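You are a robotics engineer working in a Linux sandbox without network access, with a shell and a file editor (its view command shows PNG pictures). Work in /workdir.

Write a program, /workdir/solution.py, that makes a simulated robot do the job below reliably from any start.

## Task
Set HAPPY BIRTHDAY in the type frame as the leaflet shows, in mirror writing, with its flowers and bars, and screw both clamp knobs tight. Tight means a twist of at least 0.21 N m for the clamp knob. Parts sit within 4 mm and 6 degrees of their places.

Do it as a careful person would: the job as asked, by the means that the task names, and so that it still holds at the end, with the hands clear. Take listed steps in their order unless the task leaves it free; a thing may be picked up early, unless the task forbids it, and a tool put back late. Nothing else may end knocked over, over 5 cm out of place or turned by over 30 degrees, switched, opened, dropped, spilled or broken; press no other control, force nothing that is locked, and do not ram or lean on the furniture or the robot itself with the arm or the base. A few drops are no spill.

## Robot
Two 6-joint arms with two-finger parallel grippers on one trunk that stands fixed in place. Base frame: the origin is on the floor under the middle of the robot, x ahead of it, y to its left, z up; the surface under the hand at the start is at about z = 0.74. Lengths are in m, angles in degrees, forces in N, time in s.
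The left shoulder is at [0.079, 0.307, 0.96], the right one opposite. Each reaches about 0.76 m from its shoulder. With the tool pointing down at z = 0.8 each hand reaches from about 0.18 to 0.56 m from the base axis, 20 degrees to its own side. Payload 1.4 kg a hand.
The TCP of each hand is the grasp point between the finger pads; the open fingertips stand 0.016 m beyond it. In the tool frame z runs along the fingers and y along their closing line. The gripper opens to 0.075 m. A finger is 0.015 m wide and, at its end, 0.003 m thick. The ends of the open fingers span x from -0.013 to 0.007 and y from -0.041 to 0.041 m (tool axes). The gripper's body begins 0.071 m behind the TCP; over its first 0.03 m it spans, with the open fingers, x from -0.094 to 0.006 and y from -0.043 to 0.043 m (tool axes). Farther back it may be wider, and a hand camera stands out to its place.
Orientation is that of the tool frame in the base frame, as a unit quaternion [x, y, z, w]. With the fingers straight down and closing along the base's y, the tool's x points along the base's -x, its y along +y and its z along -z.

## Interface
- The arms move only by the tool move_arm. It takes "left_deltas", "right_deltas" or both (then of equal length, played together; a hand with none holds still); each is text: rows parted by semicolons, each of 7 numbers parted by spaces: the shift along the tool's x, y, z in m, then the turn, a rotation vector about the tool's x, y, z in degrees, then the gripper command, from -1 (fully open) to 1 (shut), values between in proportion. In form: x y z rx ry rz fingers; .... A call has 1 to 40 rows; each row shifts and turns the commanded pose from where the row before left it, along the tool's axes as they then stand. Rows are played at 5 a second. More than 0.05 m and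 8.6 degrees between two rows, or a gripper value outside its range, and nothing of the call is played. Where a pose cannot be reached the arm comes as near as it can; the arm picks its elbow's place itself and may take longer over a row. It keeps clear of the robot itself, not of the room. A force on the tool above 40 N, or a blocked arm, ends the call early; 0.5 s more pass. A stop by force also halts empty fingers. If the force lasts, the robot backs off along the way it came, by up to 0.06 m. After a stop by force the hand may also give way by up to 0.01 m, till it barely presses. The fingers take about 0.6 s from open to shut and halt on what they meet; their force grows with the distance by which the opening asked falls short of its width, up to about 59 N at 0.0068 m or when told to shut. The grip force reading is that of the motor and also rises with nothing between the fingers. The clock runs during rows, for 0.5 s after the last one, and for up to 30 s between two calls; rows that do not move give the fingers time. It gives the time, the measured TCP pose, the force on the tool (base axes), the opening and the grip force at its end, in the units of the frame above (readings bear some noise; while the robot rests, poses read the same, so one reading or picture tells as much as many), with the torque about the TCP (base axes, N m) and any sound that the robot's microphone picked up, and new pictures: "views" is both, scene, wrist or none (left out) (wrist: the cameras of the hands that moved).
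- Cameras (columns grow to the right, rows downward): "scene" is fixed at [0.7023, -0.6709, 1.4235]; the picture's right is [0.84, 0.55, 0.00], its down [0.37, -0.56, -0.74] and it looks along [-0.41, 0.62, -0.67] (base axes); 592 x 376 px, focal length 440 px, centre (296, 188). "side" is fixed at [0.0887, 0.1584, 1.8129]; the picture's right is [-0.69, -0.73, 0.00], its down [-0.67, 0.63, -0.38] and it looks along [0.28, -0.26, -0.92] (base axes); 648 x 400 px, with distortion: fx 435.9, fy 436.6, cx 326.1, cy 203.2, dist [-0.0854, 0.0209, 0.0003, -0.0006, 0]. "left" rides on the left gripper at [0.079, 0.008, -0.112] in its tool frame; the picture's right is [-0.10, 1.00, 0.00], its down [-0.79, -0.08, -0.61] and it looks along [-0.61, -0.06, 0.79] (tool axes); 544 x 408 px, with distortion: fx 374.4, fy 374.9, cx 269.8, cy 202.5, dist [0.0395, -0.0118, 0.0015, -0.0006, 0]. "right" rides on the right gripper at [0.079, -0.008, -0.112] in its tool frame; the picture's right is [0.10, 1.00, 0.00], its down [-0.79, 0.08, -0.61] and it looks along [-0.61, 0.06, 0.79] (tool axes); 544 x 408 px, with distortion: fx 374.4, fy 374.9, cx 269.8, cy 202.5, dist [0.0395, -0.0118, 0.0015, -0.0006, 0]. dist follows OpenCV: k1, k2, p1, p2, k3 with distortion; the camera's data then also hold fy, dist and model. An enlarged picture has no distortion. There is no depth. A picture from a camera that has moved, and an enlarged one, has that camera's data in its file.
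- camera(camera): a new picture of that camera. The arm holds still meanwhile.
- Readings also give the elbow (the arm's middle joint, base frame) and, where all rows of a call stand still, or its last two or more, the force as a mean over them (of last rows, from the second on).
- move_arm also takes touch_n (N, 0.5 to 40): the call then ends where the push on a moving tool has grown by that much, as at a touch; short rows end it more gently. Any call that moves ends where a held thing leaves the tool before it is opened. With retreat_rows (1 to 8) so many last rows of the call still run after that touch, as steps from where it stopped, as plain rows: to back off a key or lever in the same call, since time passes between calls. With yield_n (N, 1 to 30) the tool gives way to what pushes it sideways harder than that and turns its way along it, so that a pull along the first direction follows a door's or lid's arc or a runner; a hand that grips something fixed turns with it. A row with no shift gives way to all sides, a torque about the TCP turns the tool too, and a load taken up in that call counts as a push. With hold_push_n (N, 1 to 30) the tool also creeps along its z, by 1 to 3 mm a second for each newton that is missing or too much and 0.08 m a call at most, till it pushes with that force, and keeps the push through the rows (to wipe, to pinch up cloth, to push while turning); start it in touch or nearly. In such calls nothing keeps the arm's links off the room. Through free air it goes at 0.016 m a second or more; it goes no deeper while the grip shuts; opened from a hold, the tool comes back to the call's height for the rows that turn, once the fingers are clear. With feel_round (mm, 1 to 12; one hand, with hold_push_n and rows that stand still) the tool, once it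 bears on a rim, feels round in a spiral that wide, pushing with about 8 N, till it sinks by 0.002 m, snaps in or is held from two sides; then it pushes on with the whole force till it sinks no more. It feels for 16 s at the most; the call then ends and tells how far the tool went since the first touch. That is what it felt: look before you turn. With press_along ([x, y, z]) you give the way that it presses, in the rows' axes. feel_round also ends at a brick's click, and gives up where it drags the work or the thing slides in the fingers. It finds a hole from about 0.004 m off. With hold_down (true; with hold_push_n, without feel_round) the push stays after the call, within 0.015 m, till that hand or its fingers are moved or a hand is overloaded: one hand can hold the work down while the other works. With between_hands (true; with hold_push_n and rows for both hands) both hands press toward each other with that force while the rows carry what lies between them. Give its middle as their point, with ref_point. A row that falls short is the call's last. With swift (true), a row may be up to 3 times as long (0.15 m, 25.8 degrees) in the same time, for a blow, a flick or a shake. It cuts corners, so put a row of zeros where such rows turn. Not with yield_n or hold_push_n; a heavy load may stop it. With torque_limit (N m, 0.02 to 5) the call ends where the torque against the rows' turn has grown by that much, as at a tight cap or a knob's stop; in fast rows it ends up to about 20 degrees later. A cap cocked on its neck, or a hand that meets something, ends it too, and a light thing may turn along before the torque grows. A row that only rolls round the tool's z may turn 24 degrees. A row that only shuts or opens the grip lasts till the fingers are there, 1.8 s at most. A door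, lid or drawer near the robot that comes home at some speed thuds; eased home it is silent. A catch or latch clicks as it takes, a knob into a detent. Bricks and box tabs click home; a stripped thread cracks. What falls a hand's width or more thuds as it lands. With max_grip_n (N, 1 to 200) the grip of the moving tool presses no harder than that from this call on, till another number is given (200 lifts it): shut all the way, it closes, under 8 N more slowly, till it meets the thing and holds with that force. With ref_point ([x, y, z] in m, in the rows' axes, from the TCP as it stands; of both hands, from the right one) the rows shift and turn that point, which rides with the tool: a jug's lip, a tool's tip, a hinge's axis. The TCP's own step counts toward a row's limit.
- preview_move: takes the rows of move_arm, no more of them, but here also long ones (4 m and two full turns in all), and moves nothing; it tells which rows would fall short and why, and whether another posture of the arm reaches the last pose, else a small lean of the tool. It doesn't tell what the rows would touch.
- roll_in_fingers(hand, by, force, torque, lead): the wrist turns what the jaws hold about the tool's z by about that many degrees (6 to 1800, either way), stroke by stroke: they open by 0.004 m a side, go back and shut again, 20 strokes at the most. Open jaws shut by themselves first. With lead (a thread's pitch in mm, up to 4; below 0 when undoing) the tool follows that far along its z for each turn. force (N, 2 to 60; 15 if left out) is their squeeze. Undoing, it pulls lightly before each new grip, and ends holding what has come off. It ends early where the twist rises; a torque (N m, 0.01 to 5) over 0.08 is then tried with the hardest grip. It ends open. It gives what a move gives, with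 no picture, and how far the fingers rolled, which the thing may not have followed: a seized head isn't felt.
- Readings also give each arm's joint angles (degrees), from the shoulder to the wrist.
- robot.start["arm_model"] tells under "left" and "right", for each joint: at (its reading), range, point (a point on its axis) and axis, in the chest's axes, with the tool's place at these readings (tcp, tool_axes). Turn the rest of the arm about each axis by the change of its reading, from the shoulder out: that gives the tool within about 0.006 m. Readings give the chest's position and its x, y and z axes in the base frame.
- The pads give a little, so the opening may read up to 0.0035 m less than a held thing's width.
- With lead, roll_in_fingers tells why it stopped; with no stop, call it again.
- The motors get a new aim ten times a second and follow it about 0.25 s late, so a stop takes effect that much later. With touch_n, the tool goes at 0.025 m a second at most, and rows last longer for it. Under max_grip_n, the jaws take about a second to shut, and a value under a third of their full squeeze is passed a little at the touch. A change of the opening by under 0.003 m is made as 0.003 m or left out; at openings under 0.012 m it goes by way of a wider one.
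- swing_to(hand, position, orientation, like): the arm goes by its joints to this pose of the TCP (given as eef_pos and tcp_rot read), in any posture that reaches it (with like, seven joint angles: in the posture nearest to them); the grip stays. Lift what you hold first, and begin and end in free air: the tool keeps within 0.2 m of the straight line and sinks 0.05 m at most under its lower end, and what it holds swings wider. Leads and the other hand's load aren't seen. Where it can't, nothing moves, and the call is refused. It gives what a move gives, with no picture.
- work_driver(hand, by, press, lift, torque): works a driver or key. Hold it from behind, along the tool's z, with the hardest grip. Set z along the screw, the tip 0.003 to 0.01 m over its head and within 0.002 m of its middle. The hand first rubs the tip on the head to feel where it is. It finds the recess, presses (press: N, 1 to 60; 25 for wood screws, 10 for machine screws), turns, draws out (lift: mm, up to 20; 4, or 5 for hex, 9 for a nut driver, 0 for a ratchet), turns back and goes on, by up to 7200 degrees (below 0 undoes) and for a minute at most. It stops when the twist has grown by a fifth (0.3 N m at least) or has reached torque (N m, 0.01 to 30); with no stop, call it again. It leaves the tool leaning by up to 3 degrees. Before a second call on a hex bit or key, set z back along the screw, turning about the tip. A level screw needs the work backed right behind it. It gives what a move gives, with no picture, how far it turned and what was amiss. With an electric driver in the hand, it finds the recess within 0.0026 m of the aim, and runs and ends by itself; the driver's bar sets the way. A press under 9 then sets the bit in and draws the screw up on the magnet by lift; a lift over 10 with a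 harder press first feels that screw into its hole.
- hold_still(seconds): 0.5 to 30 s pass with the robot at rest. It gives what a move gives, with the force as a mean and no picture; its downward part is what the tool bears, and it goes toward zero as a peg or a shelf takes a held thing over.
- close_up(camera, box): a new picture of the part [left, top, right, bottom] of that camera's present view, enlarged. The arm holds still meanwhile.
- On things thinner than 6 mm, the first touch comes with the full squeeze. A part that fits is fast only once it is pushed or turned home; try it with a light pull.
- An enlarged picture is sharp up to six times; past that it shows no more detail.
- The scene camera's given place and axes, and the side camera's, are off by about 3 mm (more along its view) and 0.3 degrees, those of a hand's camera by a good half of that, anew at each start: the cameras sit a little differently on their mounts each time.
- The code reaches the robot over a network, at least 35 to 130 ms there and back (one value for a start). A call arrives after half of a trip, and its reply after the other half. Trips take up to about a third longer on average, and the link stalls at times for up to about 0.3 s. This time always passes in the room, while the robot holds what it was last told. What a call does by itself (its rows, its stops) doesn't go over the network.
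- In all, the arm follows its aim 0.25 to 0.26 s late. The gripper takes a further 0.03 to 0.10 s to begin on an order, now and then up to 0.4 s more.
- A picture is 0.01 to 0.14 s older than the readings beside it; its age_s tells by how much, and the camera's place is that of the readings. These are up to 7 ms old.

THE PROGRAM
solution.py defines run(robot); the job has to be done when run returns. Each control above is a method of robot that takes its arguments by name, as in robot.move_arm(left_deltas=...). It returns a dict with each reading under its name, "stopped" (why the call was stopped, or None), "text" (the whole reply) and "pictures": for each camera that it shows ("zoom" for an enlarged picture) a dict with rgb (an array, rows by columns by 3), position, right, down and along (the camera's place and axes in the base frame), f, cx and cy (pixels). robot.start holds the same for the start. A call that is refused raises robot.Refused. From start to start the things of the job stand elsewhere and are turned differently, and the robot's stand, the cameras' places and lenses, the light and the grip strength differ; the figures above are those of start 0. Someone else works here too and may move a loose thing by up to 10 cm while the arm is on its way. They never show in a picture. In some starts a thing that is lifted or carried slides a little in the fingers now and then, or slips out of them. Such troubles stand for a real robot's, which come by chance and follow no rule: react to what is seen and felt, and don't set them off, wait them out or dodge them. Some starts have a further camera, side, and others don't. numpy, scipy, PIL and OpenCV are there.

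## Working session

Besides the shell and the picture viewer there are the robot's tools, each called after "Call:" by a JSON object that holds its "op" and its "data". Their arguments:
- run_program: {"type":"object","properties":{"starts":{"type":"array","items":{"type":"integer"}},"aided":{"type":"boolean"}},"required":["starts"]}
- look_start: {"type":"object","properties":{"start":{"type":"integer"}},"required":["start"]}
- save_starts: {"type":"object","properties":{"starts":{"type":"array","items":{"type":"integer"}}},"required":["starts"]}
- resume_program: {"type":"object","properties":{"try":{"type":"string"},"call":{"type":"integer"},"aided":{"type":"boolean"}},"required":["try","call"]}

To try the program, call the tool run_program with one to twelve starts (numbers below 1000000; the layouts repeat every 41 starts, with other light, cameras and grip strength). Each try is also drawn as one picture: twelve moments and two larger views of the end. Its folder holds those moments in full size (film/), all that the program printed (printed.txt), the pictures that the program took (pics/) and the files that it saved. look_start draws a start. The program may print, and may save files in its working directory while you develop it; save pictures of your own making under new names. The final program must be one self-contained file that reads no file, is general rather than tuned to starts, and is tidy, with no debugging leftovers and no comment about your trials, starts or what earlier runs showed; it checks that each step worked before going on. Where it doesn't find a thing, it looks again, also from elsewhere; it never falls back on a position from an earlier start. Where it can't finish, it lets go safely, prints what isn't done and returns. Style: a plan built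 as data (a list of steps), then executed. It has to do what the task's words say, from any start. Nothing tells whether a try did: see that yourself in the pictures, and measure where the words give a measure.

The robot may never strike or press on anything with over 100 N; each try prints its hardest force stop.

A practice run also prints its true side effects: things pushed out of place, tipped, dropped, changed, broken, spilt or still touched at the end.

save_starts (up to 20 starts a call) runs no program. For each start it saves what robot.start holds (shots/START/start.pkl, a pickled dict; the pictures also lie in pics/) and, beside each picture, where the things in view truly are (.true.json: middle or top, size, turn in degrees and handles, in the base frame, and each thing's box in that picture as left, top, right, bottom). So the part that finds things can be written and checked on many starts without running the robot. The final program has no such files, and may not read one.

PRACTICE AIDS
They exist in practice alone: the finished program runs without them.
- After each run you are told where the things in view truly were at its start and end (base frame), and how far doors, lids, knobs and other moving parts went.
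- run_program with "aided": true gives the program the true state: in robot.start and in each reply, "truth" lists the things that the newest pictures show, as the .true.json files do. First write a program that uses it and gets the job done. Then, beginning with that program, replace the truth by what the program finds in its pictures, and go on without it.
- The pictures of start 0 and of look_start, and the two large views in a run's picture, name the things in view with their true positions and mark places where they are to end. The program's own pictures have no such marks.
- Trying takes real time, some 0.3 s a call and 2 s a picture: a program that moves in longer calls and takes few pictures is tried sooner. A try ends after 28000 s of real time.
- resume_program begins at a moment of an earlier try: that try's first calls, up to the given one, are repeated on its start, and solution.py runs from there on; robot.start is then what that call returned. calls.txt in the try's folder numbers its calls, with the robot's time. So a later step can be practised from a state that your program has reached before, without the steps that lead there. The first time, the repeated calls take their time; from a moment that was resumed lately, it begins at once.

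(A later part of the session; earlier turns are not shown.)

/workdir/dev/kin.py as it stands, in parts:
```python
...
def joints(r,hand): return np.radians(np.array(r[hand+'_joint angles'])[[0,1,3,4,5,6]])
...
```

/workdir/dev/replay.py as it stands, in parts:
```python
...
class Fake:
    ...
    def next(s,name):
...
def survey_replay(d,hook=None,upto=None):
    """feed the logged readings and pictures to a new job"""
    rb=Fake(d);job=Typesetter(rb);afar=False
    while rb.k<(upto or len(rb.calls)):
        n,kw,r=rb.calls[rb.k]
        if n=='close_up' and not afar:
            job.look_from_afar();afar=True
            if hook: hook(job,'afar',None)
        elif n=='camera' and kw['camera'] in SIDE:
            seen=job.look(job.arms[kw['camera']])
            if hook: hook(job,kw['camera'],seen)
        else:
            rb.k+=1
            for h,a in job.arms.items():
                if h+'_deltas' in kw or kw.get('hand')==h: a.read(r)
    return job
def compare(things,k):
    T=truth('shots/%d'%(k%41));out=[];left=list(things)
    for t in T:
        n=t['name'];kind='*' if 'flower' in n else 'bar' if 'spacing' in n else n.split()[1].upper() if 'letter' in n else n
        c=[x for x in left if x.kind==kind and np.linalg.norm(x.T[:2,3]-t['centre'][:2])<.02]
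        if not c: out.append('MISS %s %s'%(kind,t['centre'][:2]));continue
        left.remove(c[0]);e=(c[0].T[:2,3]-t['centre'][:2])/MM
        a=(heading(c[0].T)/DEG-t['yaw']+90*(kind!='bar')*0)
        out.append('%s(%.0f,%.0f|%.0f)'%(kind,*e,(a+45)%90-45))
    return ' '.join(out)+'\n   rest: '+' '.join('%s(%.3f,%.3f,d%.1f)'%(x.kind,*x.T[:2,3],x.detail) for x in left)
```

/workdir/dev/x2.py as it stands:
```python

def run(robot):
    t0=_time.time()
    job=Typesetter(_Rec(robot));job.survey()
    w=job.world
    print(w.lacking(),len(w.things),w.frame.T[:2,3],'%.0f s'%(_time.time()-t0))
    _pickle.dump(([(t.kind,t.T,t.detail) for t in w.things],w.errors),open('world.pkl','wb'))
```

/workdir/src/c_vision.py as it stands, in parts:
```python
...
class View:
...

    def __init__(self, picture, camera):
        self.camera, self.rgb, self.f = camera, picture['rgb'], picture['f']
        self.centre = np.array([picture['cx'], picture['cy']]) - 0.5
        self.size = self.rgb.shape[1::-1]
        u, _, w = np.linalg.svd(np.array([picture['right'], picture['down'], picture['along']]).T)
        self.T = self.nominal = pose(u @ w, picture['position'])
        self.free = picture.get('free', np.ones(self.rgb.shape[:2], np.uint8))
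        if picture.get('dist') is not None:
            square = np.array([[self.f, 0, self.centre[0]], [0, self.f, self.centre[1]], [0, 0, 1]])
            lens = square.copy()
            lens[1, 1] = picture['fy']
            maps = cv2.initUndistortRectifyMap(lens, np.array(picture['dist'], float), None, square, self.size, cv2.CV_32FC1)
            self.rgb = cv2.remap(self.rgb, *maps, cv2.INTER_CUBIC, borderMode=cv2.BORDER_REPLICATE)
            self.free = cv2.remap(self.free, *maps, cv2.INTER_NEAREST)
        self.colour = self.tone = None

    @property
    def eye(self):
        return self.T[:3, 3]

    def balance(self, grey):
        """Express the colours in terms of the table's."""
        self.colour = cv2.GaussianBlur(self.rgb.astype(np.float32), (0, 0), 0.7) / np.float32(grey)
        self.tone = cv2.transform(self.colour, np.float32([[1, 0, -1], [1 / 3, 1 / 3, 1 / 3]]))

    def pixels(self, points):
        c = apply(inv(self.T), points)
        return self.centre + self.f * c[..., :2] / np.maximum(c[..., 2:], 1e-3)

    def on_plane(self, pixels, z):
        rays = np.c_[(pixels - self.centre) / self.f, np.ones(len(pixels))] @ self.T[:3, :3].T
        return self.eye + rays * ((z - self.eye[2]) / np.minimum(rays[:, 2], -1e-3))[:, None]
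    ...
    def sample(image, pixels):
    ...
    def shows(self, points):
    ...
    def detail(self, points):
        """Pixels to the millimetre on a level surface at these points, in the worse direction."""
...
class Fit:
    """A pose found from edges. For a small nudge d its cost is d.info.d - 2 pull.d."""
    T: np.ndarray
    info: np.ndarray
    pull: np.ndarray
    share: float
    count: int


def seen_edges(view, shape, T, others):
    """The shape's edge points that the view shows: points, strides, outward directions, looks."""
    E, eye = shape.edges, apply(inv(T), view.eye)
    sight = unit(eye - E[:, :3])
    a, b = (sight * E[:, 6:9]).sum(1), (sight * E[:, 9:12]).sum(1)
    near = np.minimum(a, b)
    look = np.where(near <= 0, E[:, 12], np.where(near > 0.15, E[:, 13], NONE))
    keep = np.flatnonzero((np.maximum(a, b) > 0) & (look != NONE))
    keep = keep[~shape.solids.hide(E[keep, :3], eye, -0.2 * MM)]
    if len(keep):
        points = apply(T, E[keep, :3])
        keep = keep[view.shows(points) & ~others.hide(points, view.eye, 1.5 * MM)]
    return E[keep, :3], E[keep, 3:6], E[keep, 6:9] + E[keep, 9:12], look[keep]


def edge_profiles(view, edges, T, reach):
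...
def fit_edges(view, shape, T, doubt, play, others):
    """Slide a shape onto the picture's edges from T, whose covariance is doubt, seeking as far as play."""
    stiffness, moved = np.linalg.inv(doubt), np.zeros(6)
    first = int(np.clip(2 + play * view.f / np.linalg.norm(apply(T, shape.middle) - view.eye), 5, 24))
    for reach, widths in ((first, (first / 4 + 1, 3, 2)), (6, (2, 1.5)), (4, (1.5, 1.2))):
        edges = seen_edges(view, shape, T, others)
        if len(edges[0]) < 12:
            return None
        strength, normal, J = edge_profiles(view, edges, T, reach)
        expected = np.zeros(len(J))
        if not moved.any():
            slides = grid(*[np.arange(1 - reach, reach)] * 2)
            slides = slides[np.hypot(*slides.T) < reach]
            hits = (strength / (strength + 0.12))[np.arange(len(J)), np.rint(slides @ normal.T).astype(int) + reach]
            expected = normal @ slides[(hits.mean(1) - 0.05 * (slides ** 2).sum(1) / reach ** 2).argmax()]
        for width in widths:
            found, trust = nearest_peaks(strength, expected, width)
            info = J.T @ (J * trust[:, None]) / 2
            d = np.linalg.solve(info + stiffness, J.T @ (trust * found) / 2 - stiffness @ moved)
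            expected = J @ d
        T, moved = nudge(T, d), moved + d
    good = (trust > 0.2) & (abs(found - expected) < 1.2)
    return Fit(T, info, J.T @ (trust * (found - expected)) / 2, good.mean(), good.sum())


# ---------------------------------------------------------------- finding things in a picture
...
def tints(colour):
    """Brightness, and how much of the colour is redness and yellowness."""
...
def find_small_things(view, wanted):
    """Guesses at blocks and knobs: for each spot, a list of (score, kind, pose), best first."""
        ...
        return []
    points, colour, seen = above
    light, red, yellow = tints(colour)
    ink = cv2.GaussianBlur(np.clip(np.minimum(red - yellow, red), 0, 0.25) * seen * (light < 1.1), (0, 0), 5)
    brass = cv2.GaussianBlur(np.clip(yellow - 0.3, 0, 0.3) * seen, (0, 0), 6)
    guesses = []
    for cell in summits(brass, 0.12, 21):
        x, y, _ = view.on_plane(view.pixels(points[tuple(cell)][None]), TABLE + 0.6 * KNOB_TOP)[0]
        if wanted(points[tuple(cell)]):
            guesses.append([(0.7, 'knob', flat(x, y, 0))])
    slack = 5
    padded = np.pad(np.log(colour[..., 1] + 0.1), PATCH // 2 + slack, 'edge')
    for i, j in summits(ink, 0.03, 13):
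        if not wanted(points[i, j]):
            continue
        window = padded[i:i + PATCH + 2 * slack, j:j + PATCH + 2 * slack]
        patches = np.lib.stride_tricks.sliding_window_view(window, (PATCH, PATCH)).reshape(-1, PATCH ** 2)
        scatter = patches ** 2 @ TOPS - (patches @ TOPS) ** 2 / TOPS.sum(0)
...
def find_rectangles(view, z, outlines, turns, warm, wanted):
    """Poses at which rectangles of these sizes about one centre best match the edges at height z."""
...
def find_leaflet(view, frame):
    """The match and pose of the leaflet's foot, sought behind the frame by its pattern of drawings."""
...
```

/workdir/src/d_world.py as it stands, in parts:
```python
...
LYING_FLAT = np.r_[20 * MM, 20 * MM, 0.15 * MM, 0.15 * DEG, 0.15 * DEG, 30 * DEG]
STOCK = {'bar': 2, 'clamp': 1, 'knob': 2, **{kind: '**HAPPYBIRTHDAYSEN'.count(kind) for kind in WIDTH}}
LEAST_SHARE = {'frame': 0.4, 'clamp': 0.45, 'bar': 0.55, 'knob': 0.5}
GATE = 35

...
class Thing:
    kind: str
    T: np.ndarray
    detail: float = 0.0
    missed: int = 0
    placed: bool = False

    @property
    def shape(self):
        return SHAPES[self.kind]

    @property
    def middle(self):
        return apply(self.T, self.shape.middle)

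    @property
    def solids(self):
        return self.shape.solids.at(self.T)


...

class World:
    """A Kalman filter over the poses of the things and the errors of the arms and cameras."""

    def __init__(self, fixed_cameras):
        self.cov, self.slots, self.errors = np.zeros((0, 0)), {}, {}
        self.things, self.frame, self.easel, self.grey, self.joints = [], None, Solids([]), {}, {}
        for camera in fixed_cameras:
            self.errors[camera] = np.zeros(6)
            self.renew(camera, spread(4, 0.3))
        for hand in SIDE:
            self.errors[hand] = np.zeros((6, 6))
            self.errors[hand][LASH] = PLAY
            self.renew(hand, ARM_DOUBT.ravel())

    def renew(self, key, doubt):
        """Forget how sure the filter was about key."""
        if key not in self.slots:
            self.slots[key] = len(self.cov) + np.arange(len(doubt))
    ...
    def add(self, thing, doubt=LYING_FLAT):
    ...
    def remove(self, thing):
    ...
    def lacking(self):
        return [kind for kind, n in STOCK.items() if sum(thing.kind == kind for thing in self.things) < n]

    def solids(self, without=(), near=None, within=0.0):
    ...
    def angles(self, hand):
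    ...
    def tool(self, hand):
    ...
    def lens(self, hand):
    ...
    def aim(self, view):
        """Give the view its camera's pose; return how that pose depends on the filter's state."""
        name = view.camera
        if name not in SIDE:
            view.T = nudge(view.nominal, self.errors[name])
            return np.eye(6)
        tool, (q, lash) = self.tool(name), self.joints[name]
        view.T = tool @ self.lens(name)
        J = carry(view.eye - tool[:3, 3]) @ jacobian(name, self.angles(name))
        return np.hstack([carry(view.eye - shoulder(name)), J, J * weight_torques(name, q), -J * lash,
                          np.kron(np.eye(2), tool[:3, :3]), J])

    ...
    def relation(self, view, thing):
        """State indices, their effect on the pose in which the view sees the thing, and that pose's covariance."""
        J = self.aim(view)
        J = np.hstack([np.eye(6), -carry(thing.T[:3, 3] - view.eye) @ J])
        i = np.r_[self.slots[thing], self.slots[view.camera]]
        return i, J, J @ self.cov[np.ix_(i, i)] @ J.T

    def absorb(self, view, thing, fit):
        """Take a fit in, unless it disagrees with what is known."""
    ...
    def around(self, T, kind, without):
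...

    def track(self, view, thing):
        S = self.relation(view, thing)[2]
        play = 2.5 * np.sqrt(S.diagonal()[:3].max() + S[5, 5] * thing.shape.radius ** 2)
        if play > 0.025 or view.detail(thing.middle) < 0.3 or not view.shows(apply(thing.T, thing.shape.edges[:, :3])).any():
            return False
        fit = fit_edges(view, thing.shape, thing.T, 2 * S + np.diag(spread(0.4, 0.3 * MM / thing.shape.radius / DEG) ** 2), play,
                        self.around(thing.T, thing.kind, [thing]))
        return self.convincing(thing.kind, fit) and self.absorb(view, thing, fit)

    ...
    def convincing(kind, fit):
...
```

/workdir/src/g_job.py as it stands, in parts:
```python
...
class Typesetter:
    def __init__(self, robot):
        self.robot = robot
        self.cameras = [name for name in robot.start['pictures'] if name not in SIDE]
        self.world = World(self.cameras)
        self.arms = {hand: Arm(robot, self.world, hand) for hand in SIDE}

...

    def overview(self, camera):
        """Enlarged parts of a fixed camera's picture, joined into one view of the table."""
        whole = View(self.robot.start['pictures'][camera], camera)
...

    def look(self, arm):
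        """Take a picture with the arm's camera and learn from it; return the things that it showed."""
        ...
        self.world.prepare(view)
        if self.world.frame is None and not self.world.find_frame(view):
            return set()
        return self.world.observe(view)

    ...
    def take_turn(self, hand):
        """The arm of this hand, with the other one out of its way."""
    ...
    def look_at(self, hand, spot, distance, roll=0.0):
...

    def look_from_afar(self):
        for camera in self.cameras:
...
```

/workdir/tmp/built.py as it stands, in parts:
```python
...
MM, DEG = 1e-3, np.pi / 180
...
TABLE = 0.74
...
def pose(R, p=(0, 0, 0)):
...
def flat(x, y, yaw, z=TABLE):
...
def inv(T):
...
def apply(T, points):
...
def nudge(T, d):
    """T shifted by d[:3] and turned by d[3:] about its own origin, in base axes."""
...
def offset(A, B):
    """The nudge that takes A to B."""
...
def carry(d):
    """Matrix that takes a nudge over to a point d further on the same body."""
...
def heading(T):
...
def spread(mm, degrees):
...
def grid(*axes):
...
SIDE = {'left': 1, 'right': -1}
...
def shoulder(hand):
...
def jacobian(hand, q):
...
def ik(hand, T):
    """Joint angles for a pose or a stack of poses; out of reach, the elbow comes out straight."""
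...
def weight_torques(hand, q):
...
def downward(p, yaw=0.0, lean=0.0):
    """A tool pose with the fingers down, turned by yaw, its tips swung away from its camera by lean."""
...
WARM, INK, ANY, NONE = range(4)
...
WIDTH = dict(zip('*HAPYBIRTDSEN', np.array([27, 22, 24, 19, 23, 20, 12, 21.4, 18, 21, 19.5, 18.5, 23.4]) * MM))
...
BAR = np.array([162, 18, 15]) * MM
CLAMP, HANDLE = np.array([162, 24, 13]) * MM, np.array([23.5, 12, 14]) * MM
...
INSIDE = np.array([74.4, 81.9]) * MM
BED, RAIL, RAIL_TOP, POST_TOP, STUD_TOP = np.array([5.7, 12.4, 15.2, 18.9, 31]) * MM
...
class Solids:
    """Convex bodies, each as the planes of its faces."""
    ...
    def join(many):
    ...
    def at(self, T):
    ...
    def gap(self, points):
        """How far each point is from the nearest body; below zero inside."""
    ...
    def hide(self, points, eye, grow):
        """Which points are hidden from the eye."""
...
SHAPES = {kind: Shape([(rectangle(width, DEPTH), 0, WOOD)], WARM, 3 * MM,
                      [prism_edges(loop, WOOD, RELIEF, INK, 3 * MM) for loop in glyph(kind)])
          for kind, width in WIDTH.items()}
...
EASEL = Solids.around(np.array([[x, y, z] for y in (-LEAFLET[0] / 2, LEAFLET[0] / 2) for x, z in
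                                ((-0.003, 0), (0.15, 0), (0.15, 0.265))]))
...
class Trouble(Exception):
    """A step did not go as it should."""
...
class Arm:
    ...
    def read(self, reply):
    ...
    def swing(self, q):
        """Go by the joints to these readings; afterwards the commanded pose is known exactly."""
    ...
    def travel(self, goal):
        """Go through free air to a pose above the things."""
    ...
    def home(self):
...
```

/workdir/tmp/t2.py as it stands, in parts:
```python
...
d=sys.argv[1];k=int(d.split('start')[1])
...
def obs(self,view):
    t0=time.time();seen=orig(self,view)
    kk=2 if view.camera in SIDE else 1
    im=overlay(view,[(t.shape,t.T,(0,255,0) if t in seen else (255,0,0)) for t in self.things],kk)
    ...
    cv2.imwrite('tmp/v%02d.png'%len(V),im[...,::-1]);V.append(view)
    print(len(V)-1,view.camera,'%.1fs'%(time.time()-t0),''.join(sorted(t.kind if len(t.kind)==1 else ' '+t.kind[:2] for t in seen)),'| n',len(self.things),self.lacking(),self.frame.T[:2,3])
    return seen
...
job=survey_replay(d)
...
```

View /workdir/tmp/a.png

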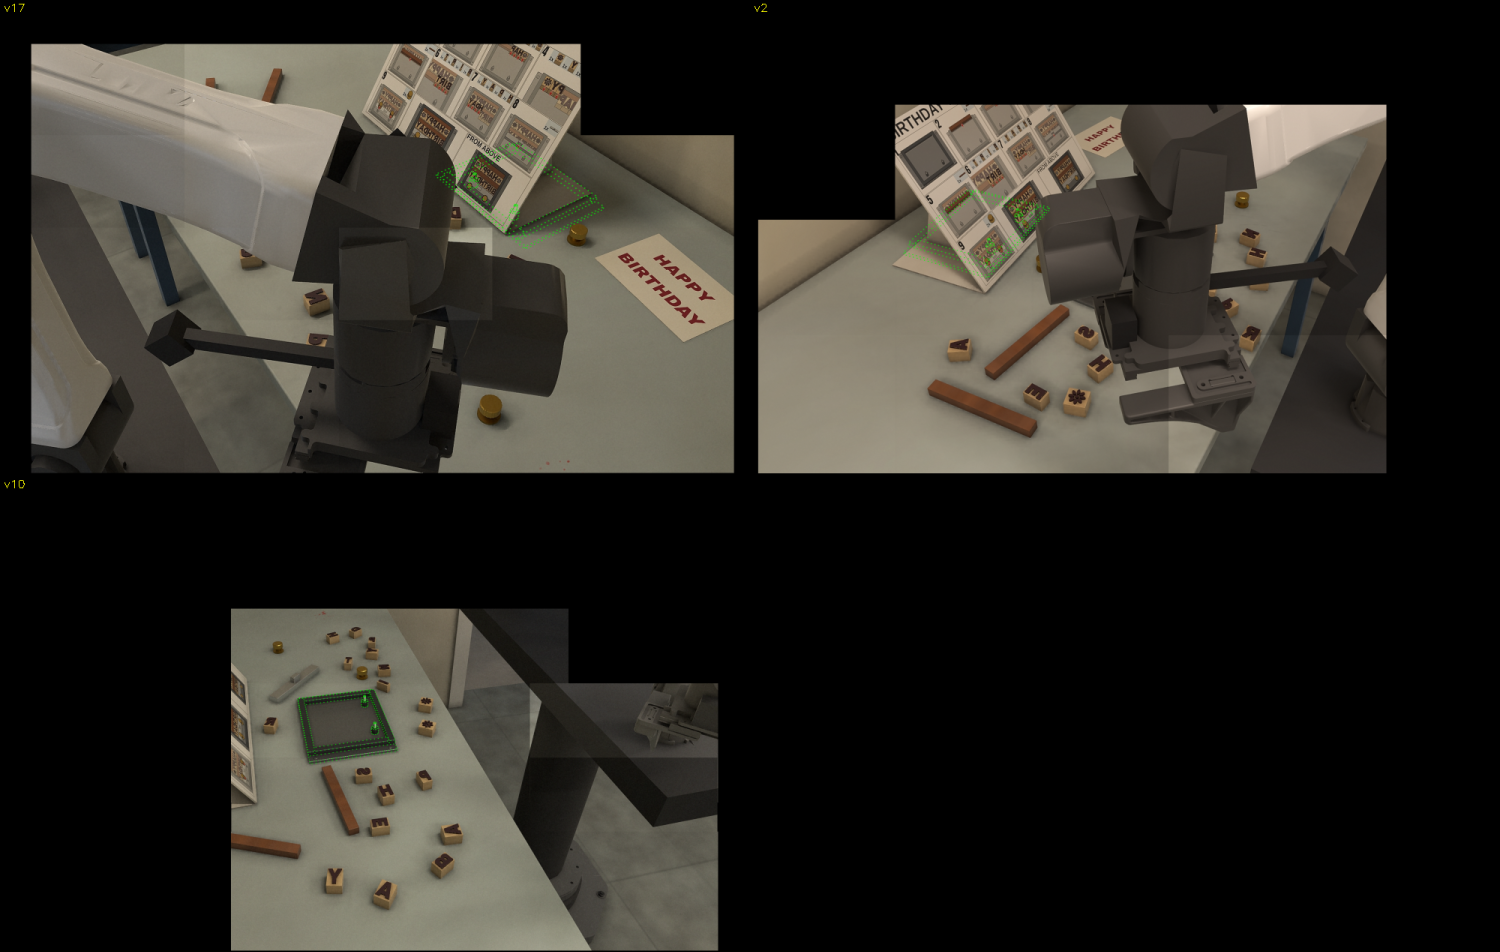

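```bash
cd /workdir; python3 - <<'E'
import re
p='src/c_vision.py';s=open(p).read()
s=s.replace('''    """A pose found from edges. For a small nudge d its cost is d.info.d - 2 pull.d."""
    T: np.ndarray
    info: np.ndarray
    pull: np.ndarray
    share: float
    count: int
''','''    """A pose found from edges. For a small nudge d its cost is d.info.d - 2 pull.d.

    shown is the share of the edges that lay in view, and share that of these which were found.
    """
    T: np.ndarray
    info: np.ndarray
    pull: np.ndarray
    shown: float
    share: float
    count: int
''')
s=s.replace('''    """The shape's edge points that the view shows: points, strides, outward directions, looks."""''','''    """The shape's edge points that the view shows (points, strides, outward directions, looks), and their share."""''')
s=s.replace('''    if len(keep):
        points = apply(T, E[keep, :3])
        keep = keep[view.shows(points) & ~others.hide(points, view.eye, 1.5 * MM)]
    return E[keep, :3], E[keep, 3:6], E[keep, 6:9] + E[keep, 9:12], look[keep]
''','''    points = apply(T, E[keep, :3])
    shown = view.shows(points) & ~others.hide(points, view.eye, 1.5 * MM)
    keep = keep[shown]
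    return E[keep, :3], E[keep, 3:6], E[keep, 6:9] + E[keep, 9:12], look[keep], shown.mean()
''')
s=s.replace('''    good = (trust > 0.2) & (abs(found - expected) < 1.2)
    return Fit(T, info, J.T @ (trust * (found - expected)) / 2, good.mean(), good.sum())
''','''    good = (trust > 0.2) & (abs(found - expected) < 1.2)
    share = min(part.mean() for part in (good, good[edges[3] == INK], good[edges[3] != INK]) if len(part) >= 12)
    return Fit(T, info, J.T @ (trust * (found - expected)) / 2, edges[4], share, good.sum())
''')
s=s.replace('''    def __init__(self, picture, camera):
        self.camera, self.rgb, self.f = camera, picture['rgb'], picture['f']
        self.centre = np.array([picture['cx'], picture['cy']]) - 0.5
        self.size = self.rgb.shape[1::-1]
        u, _, w = np.linalg.svd(np.array([picture['right'], picture['down'], picture['along']]).T)
        self.T = self.nominal = pose(u @ w, picture['position'])
        self.free = picture.get('free', np.ones(self.rgb.shape[:2], np.uint8))
''','''    def __init__(self, picture, hand):
        self.hand, self.rgb, self.f = hand, picture['rgb'], picture['f']
        self.centre = np.array([picture['cx'], picture['cy']]) - 0.5
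        self.size = self.rgb.shape[1::-1]
        self.free = np.ones(self.rgb.shape[:2], np.uint8)
''')
s=s.replace("        self.colour = self.tone = None\n","        self.T = self.colour = self.tone = None\n")
s=s.replace('''        if wanted(points[tuple(cell)]):
            guesses.append([(0.7, 'knob', flat(x, y, 0))])''','''        if wanted(points[tuple(cell)]):
            guesses.append([(0.75, 'knob', flat(x, y, 0))])''')
open(p,'w').write(s)

p='src/d_world.py';s=open(p).read()
s=s.replace("LEAST_SHARE = {'frame': 0.4, 'clamp': 0.45, 'bar': 0.55, 'knob': 0.5}\nGATE = 35","LEAST_SHARE = {'frame': 0.45, 'clamp': 0.55, 'bar': 0.65, 'knob': 0.5, **dict.fromkeys(WIDTH, 0.6)}\nGATE = 35")
s=s.replace('''    detail: float = 0.0
    missed: int = 0
''','''    merit: float = 0.0
    missed: int = 0
''')
s=s.replace('''    """A Kalman filter over the poses of the things and the errors of the arms and cameras."""

    def __init__(self, fixed_cameras):
        self.cov, self.slots, self.errors = np.zeros((0, 0)), {}, {}
        self.things, self.frame, self.easel, self.grey, self.joints = [], None, Solids([]), {}, {}
        for camera in fixed_cameras:
            self.errors[camera] = np.zeros(6)
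            self.renew(camera, spread(4, 0.3))
''','''    """A Kalman filter over the poses of the things and the errors of the arms and their cameras."""

    def __init__(self):
        self.cov, self.slots, self.errors = np.zeros((0, 0)), {}, {}
        self.things, self.frame, self.easel, self.grey, self.joints = [], None, Solids([]), {}, {}
''')
s=s.replace('''        name = view.camera
        if name not in SIDE:
            view.T = nudge(view.nominal, self.errors[name])
            return np.eye(6)
        tool, (q, lash) = self.tool(name), self.joints[name]
        view.T = tool @ self.lens(name)
        J = carry(view.eye - tool[:3, 3]) @ jacobian(name, self.angles(name))
        return np.hstack([carry(view.eye - shoulder(name)), J, J * weight_torques(name, q), -J * lash,
''','''        hand = view.hand
        tool, (q, lash) = self.tool(hand), self.joints[hand]
        view.T = tool @ self.lens(hand)
        J = carry(view.eye - tool[:3, 3]) @ jacobian(hand, self.angles(hand))
        return np.hstack([carry(view.eye - shoulder(hand)), J, J * weight_torques(hand, q), -J * lash,
''')
s=s.replace('view.camera','view.hand')
s=s.replace('''        self.aim(view)
        thing.missed = 0
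        return True
''','''        self.aim(view)
        thing.missed = 0
        thing.merit = max(thing.merit, fit.share * fit.shown * min(1, 0.4 + 0.6 * view.detail(thing.middle)))
        return True
''')
a=s.index('    def track(self, view, thing):')
s=s[:a]+'''    def track(self, view, thing, most_play):
        """Fit a known thing near where it is expected; return whether it was there."""
        if view.detail(thing.middle) < 0.4 or view.shows(apply(thing.T, thing.shape.edges[:, :3])).mean() < 0.2:
            return False
        S = self.relation(view, thing)[2]
        play = 2.5 * np.sqrt(S.diagonal()[:3].max() + S[5, 5] * thing.shape.radius ** 2)
        if play > most_play:
            return False
        fit = fit_edges(view, thing.shape, thing.T, 2 * S + np.diag(spread(0.4, 0.3 * MM / thing.shape.radius / DEG) ** 2), play,
                        self.around(thing.T, thing.kind, [thing]))
        return convincing(thing.kind, fit, 0.25 if play < 5 * MM else 0.5) and self.absorb(view, thing, fit)

    def fit_guess(self, view, kind, T, aimed, rivals):
        """Fit a guess that was made for the table's height, with the camera thought to be at aimed."""
        top = SHAPES[kind].corners[:, 2].max()
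        T = view.T @ inv(aimed) @ T
        pixel = view.pixels(apply(T, top * Z)[None])
        floor = self.floor(view.on_plane(pixel, TABLE + BED + top)[0])
        T = flat(*view.on_plane(pixel, floor + top)[0, :2], heading(T), floor)
        play = 4 * MM if kind in WIDTH else 9 * MM
        probe = self.add(Thing(kind, T), np.r_[play / 2, play / 2, LYING_FLAT[2:5], 4 * DEG])
        S = self.relation(view, probe)[2]
        self.remove(probe)
        return fit_edges(view, SHAPES[kind], T, S + np.diag(spread(0.5, 0.5) ** 2), play, self.around(T, kind, rivals))

    def take_guess(self, view, options, aimed, seen, only_known):
        """Fit the best of these (score, kind, pose) guesses at one spot, and match it with a known thing or add it."""
        spot = (view.T @ inv(aimed) @ options[0][2])[:3, 3]
        rivals = [t for t in self.things if t is not self.frame and np.linalg.norm(t.T[:2, 3] - spot[:2]) < 0.018]
        if any(t in seen for t in rivals):
            return
        fits = [(score, kind, self.fit_guess(view, kind, T, aimed, rivals)) for score, kind, T in options[:3]
                if score > max(0.66, options[0][0] - 0.1)]
        fits = [(score + fit.share, kind, fit) for score, kind, fit in fits if convincing(kind, fit, 0.85 if kind in WIDTH else 0.7)]
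        if not fits:
            return
        _, kind, fit = max(fits, key=lambda entry: entry[0])
        spot = fit.T[:3, 3]
        known = [t for t in self.things if t.kind == kind and t not in seen and np.linalg.norm(t.T[:3, 3] - spot) < 0.08]
        thing = next((t for t in sorted(known, key=lambda t: np.linalg.norm(t.T[:3, 3] - spot)) if self.absorb(view, t, fit)), None)
        if thing is None:
            if only_known or any(t.placed or (t.kind != kind and t.merit > fit.share and not t.missed) for t in rivals):
                return
            thing = self.add(Thing(kind, flat(*spot[:2], heading(fit.T), self.floor(spot))))
            if not self.absorb(view, thing, fit):
                return self.remove(thing)
            for rival in rivals:
                self.remove(rival)
        seen.add(thing)

    def find_bars(self, view, kind, seen):
        size, aimed = BAR if kind == 'bar' else CLAMP, view.T

        def wanted(points):
            return ~self.easel.hide(points, view.eye, 0.01) & (self.frame.solids.gap(points - 0.01 * Z) > 0.002)

        for T in find_rectangles(view, 0.7 * size[2], [size[:2]], np.arange(0, 180, 3) * DEG, kind == 'bar', wanted):
            top = apply(T, grid(np.linspace(-0.07, 0.07, 15), [-0.003, 0.003], [0.7 * size[2]]))
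            shown = top[view.shows(top) & ~self.easel.hide(top, view.eye, 0.01)]
            if len(shown) < 20 or Solids.join(t.solids for t in self.things if t in seen or t.placed).gap(top).min() < 0:
                continue
            _, red, yellow = tints(view.sample(view.colour, view.pixels(shown)))
            if np.mean(red > 0.2 if kind == 'bar' else (red < 0.2) & (yellow < 0.25)) > 0.8:
                self.take_guess(view, [(0.7, kind, T)], aimed, seen, False)

    def find_frame(self, view):
        outlines, fits = [2 * INSIDE, 2 * (INSIDE + RAIL)], []
        for T in find_rectangles(view, RAIL_TOP, outlines, np.arange(-15, 16, 2.5) * DEG, False, lambda p: abs(p[:, 1]) < 0.4)[:3]:
            fit = fit_edges(view, SHAPES['frame'], T, np.diag(spread(6, 2) ** 2), 8 * MM, Solids([]))
            if fit is not None and fit.share > 0.6 and fit.shown > 0.5:
                fits.append(fit)
        if fits:
            fit = max(fits, key=lambda f: f.count)
            self.frame = self.add(Thing('frame', flat(*fit.T[:2, 3], heading(fit.T)), placed=True))
            self.absorb(view, self.frame, fit)

    def observe(self, view):
        """Learn from a prepared view; return the things that it showed."""
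        seen = set()

        def track_all(most_play):
            for thing in sorted(self.things, key=lambda t: (t is not self.frame, -view.detail(t.middle))):
                if thing not in seen and self.track(view, thing, most_play):
                    seen.add(thing)

        def wanted(point):
            known = Solids.join(t.solids for t in self.things if t in seen or t.placed)
            return not self.easel.hide(point[None], view.eye, 0.015)[0] and known.gap(point[None] - 0.008 * Z)[0] > 0.002

        track_all(10 * MM)
        for only_known in (True, False, False)[len(seen) > 1:]:
            aimed = view.T
            for options in find_small_things(view, wanted):
                self.take_guess(view, options, aimed, seen, only_known)
            track_all(25 * MM)
            if not only_known and np.linalg.norm(offset(aimed, view.T)[3:]) < DEG:
                break
        if self.frame is None:
            self.find_frame(view)
        else:
            self.weed(view, seen)
        return seen

    def weed(self, view, seen):
        """Note the things that are not where they were, seek the long ones anew, and forget what is not there."""
        for thing in [t for t in self.things if t not in seen and not t.placed]:
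            top = apply(thing.T, thing.shape.corners[thing.shape.corners[:, 2] > 0.01] * [1.1, 1.1, 1])
            clear = view.shows(top) & ~self.around(thing.T, thing.kind, [thing]).hide(top, view.eye, 0)
            thing.missed += bool(seen) and clear.mean() > 0.8 and view.detail(thing.middle) > 0.9
        for kind in ('bar', 'clamp'):
            if kind in self.lacking():
                self.find_bars(view, kind, seen)
        for thing in [t for t in self.things if t.missed > 1 or (not t.sure and t.kind not in self.lacking())]:
            self.remove(thing)
'''
s=s.replace('''class World:''','''def convincing(kind, fit, least_shown):
    return fit is not None and fit.share > LEAST_SHARE[kind] and fit.shown > least_shown and fit.count >= 15


class World:''')
s=s.replace('''        return [kind for kind, n in STOCK.items() if sum(thing.kind == kind for thing in self.things) < n]''','''        return [kind for kind, n in STOCK.items() if sum(thing.kind == kind and thing.sure for thing in self.things) < n]''')
s=s.replace('''    @property
    def shape(self):
        return SHAPES[self.kind]
''','''    @property
    def sure(self):
        return self.placed or (self.merit > LEAST_SHARE[self.kind] + 0.08 and not self.missed)

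    @property
    def shape(self):
        return SHAPES[self.kind]
''')
open(p,'w').write(s)

p='src/g_job.py';s=open(p).read()
a=s.index('    def overview(');b=s.index('    def look(self, arm)')
s=s[:a]+s[b:]
s=s.replace('''        self.cameras = [name for name in robot.start['pictures'] if name not in SIDE]
        self.world = World(self.cameras)
''','''        self.world = World()
''')
s=s.replace('''        if self.world.frame is None and not self.world.find_frame(view):
            return set()
        return self.world.observe(view)''','''        arm.view = view
        return self.world.observe(view)''')
a=s.index('    def look_from_afar')
s=s[:a]+'''    def find_frame(self):
        """Find the frame and the leaflet behind it, from well above the table."""
        for arm in self.arms.values():
            arm.swing(ik(arm.hand, arm.home()))
        for x, y, yaw, hand in itertools.product((0.32, 0.26, 0.38), (0.22, 0.1), (40, 70, 10), SIDE):
            arm = self.take_turn(hand)
            arm.travel(downward([x, y * SIDE[hand], 0.93], -yaw * DEG * SIDE[hand], -5 * DEG))
            self.look(arm)
            if self.world.frame is not None:
                break
        else:
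            raise Trouble('the type frame was not found')
        frame, found = self.world.frame.T, []
        for hand, lean in ((arm.hand, 30), *itertools.product(SIDE, (40, 20))):
            arm = self.take_turn(hand)
            arm.travel(downward([frame[0, 3] - 0.08, frame[1, 3] + 0.06 * SIDE[hand], 0.98], -15 * DEG * SIDE[hand], lean * DEG))
            self.look(arm)
            found.append(find_leaflet(arm.view, frame))
            if found[-1][0] > 0.5:
                break
        self.world.easel = EASEL.at(max(found, key=lambda entry: entry[0])[1])
        print([(m, T[:2, 3], heading(T)) for m, T in found])

    def survey(self):
        """Find the parts, and learn each arm's errors from views all over its side of the table."""
        self.find_frame()
        for hand, s in SIDE.items():
            for x, y, distance, roll in ((-0.12, 0.2, 0.3, 80), (-0.1, 0.42, 0.33, 20), (0.12, 0.4, 0.33, 90), (0.12, 0.2, 0.3, -90),
                                         (-0.14, 0, 0.28, -10), (0.13, 0, 0.3, 60), (0, 0, 0.24, -50)):
                spot = self.world.frame.T[:3, 3] + [x, y * s, 0]
                self.look_at(hand, spot, distance, roll * DEG)


'''
open(p,'w').write(s)

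p='dev/replay.py';s=open(p).read()
s=s.replace('''        if n=='close_up' and not afar:
            job.look_from_afar();afar=True
            if hook: hook(job,'afar',None)
        elif n=='camera' and kw['camera'] in SIDE:
            seen=job.look(job.arms[kw['camera']])
''','''        if n=='camera' and kw['camera'] in SIDE:
            seen=job.look(job.arms[kw['camera']])
            if job.world.frame is not None and not job.world.easel.bodies:
                m,T=find_leaflet(job.arms[kw['camera']].view,job.world.frame.T)
                if m>.5: job.world.easel=EASEL.at(T);print('easel',m,T[:2,3],heading(T))
''').replace("x.detail","x.merit").replace("d%.1f)","m%.2f)")
open(p,'w').write(s)
E
sed -i 's/t.detail/t.merit/' dev/x2.py; sed -i 's/view.camera/view.hand/g; s/,self.frame.T\[:2,3\])/,self.frame and self.frame.T[:2,3])/' tmp/t2.py; python3 tmp/t2.py runs/010_start17
```

```text
0 left 0.2s E | n 1 ['bar', 'clamp', 'knob', '*', 'H', 'A', 'P', 'Y', 'B', 'I', 'R', 'T', 'D', 'S', 'N'] None
1 left 0.1s  | n 1 ['bar', 'clamp', 'knob', '*', 'H', 'A', 'P', 'Y', 'B', 'I', 'R', 'T', 'D', 'S', 'N'] None
2 left 0.2s H | n 2 ['bar', 'clamp', 'knob', '*', 'H', 'A', 'P', 'Y', 'B', 'I', 'R', 'T', 'D', 'S', 'N'] None
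3 left 0.2s *AAHS | n 6 ['bar', 'clamp', 'knob', '*', 'H', 'P', 'Y', 'B', 'I', 'R', 'T', 'D', 'N'] None
4 left 0.2s BP | n 9 ['bar', 'clamp', 'knob', '*', 'H', 'P', 'Y', 'I', 'R', 'T', 'D', 'N'] [0.498 0.05 ]
5 left 0.5s  clH | n 10 ['bar', 'clamp', 'knob', '*', 'H', 'P', 'Y', 'I', 'R', 'T', 'D', 'N'] [0.497 0.052]
easel 0.5442386311340854 [0.682 0.055] -0.032724923474893676
6 left 0.3s  fr | n 10 ['bar', 'clamp', 'knob', '*', 'H', 'P', 'Y', 'I', 'R', 'T', 'D', 'N'] [0.5   0.052]
7 right 0.7s  knT | n 12 ['bar', 'clamp', 'knob', '*', 'H', 'P', 'Y', 'I', 'R', 'D', 'N'] [0.5   0.052]
8 right 0.5s  kn knH | n 14 ['bar', 'clamp', '*', 'P', 'Y', 'I', 'R', 'D', 'N'] [0.5   0.052]
9 right 0.4s  clH | n 14 ['bar', '*', 'P', 'Y', 'I', 'R', 'D', 'N'] [0.5   0.052]
10 right 0.3s  clNTY | n 16 ['bar', '*', 'P', 'Y', 'I', 'R', 'D'] [0.5   0.052]
11 right 0.3s BP | n 16 ['bar', '*', 'P', 'Y', 'I', 'R', 'D'] [0.502 0.055]
12 right 0.3s  frDHRS | n 18 ['bar', '*', 'P', 'Y', 'I', 'R', 'D'] [0.502 0.053]
13 right 0.2s  fr | n 18 ['bar', '*', 'P', 'Y', 'I', 'R', 'D'] [0.503 0.054]
MISS * [0.497, -0.182] H(-9,4|1) A(-13,5|-0) P(-11,3|-0) MISS P [0.351, -0.194] MISS Y [0.327, 0.374] *(-14,6|-1) B(-11,3|0) MISS I [0.484, -0.318] R(-14,5|-1) T(-9,2|-0) H(-14,5|-0) D(-13,5|-0) A(-14,7|-1) Y(-10,2|0) MISS bar [0.481, 0.461]
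   rest: E(0.496,0.360,m0.98) S(0.498,0.233,m0.92) frame(0.503,0.054,m0.51) knob(0.462,-0.388,m0.77) knob(0.778,-0.226,m0.65) clamp(0.561,-0.180,m0.72) N(0.376,-0.126,m0.86)
```

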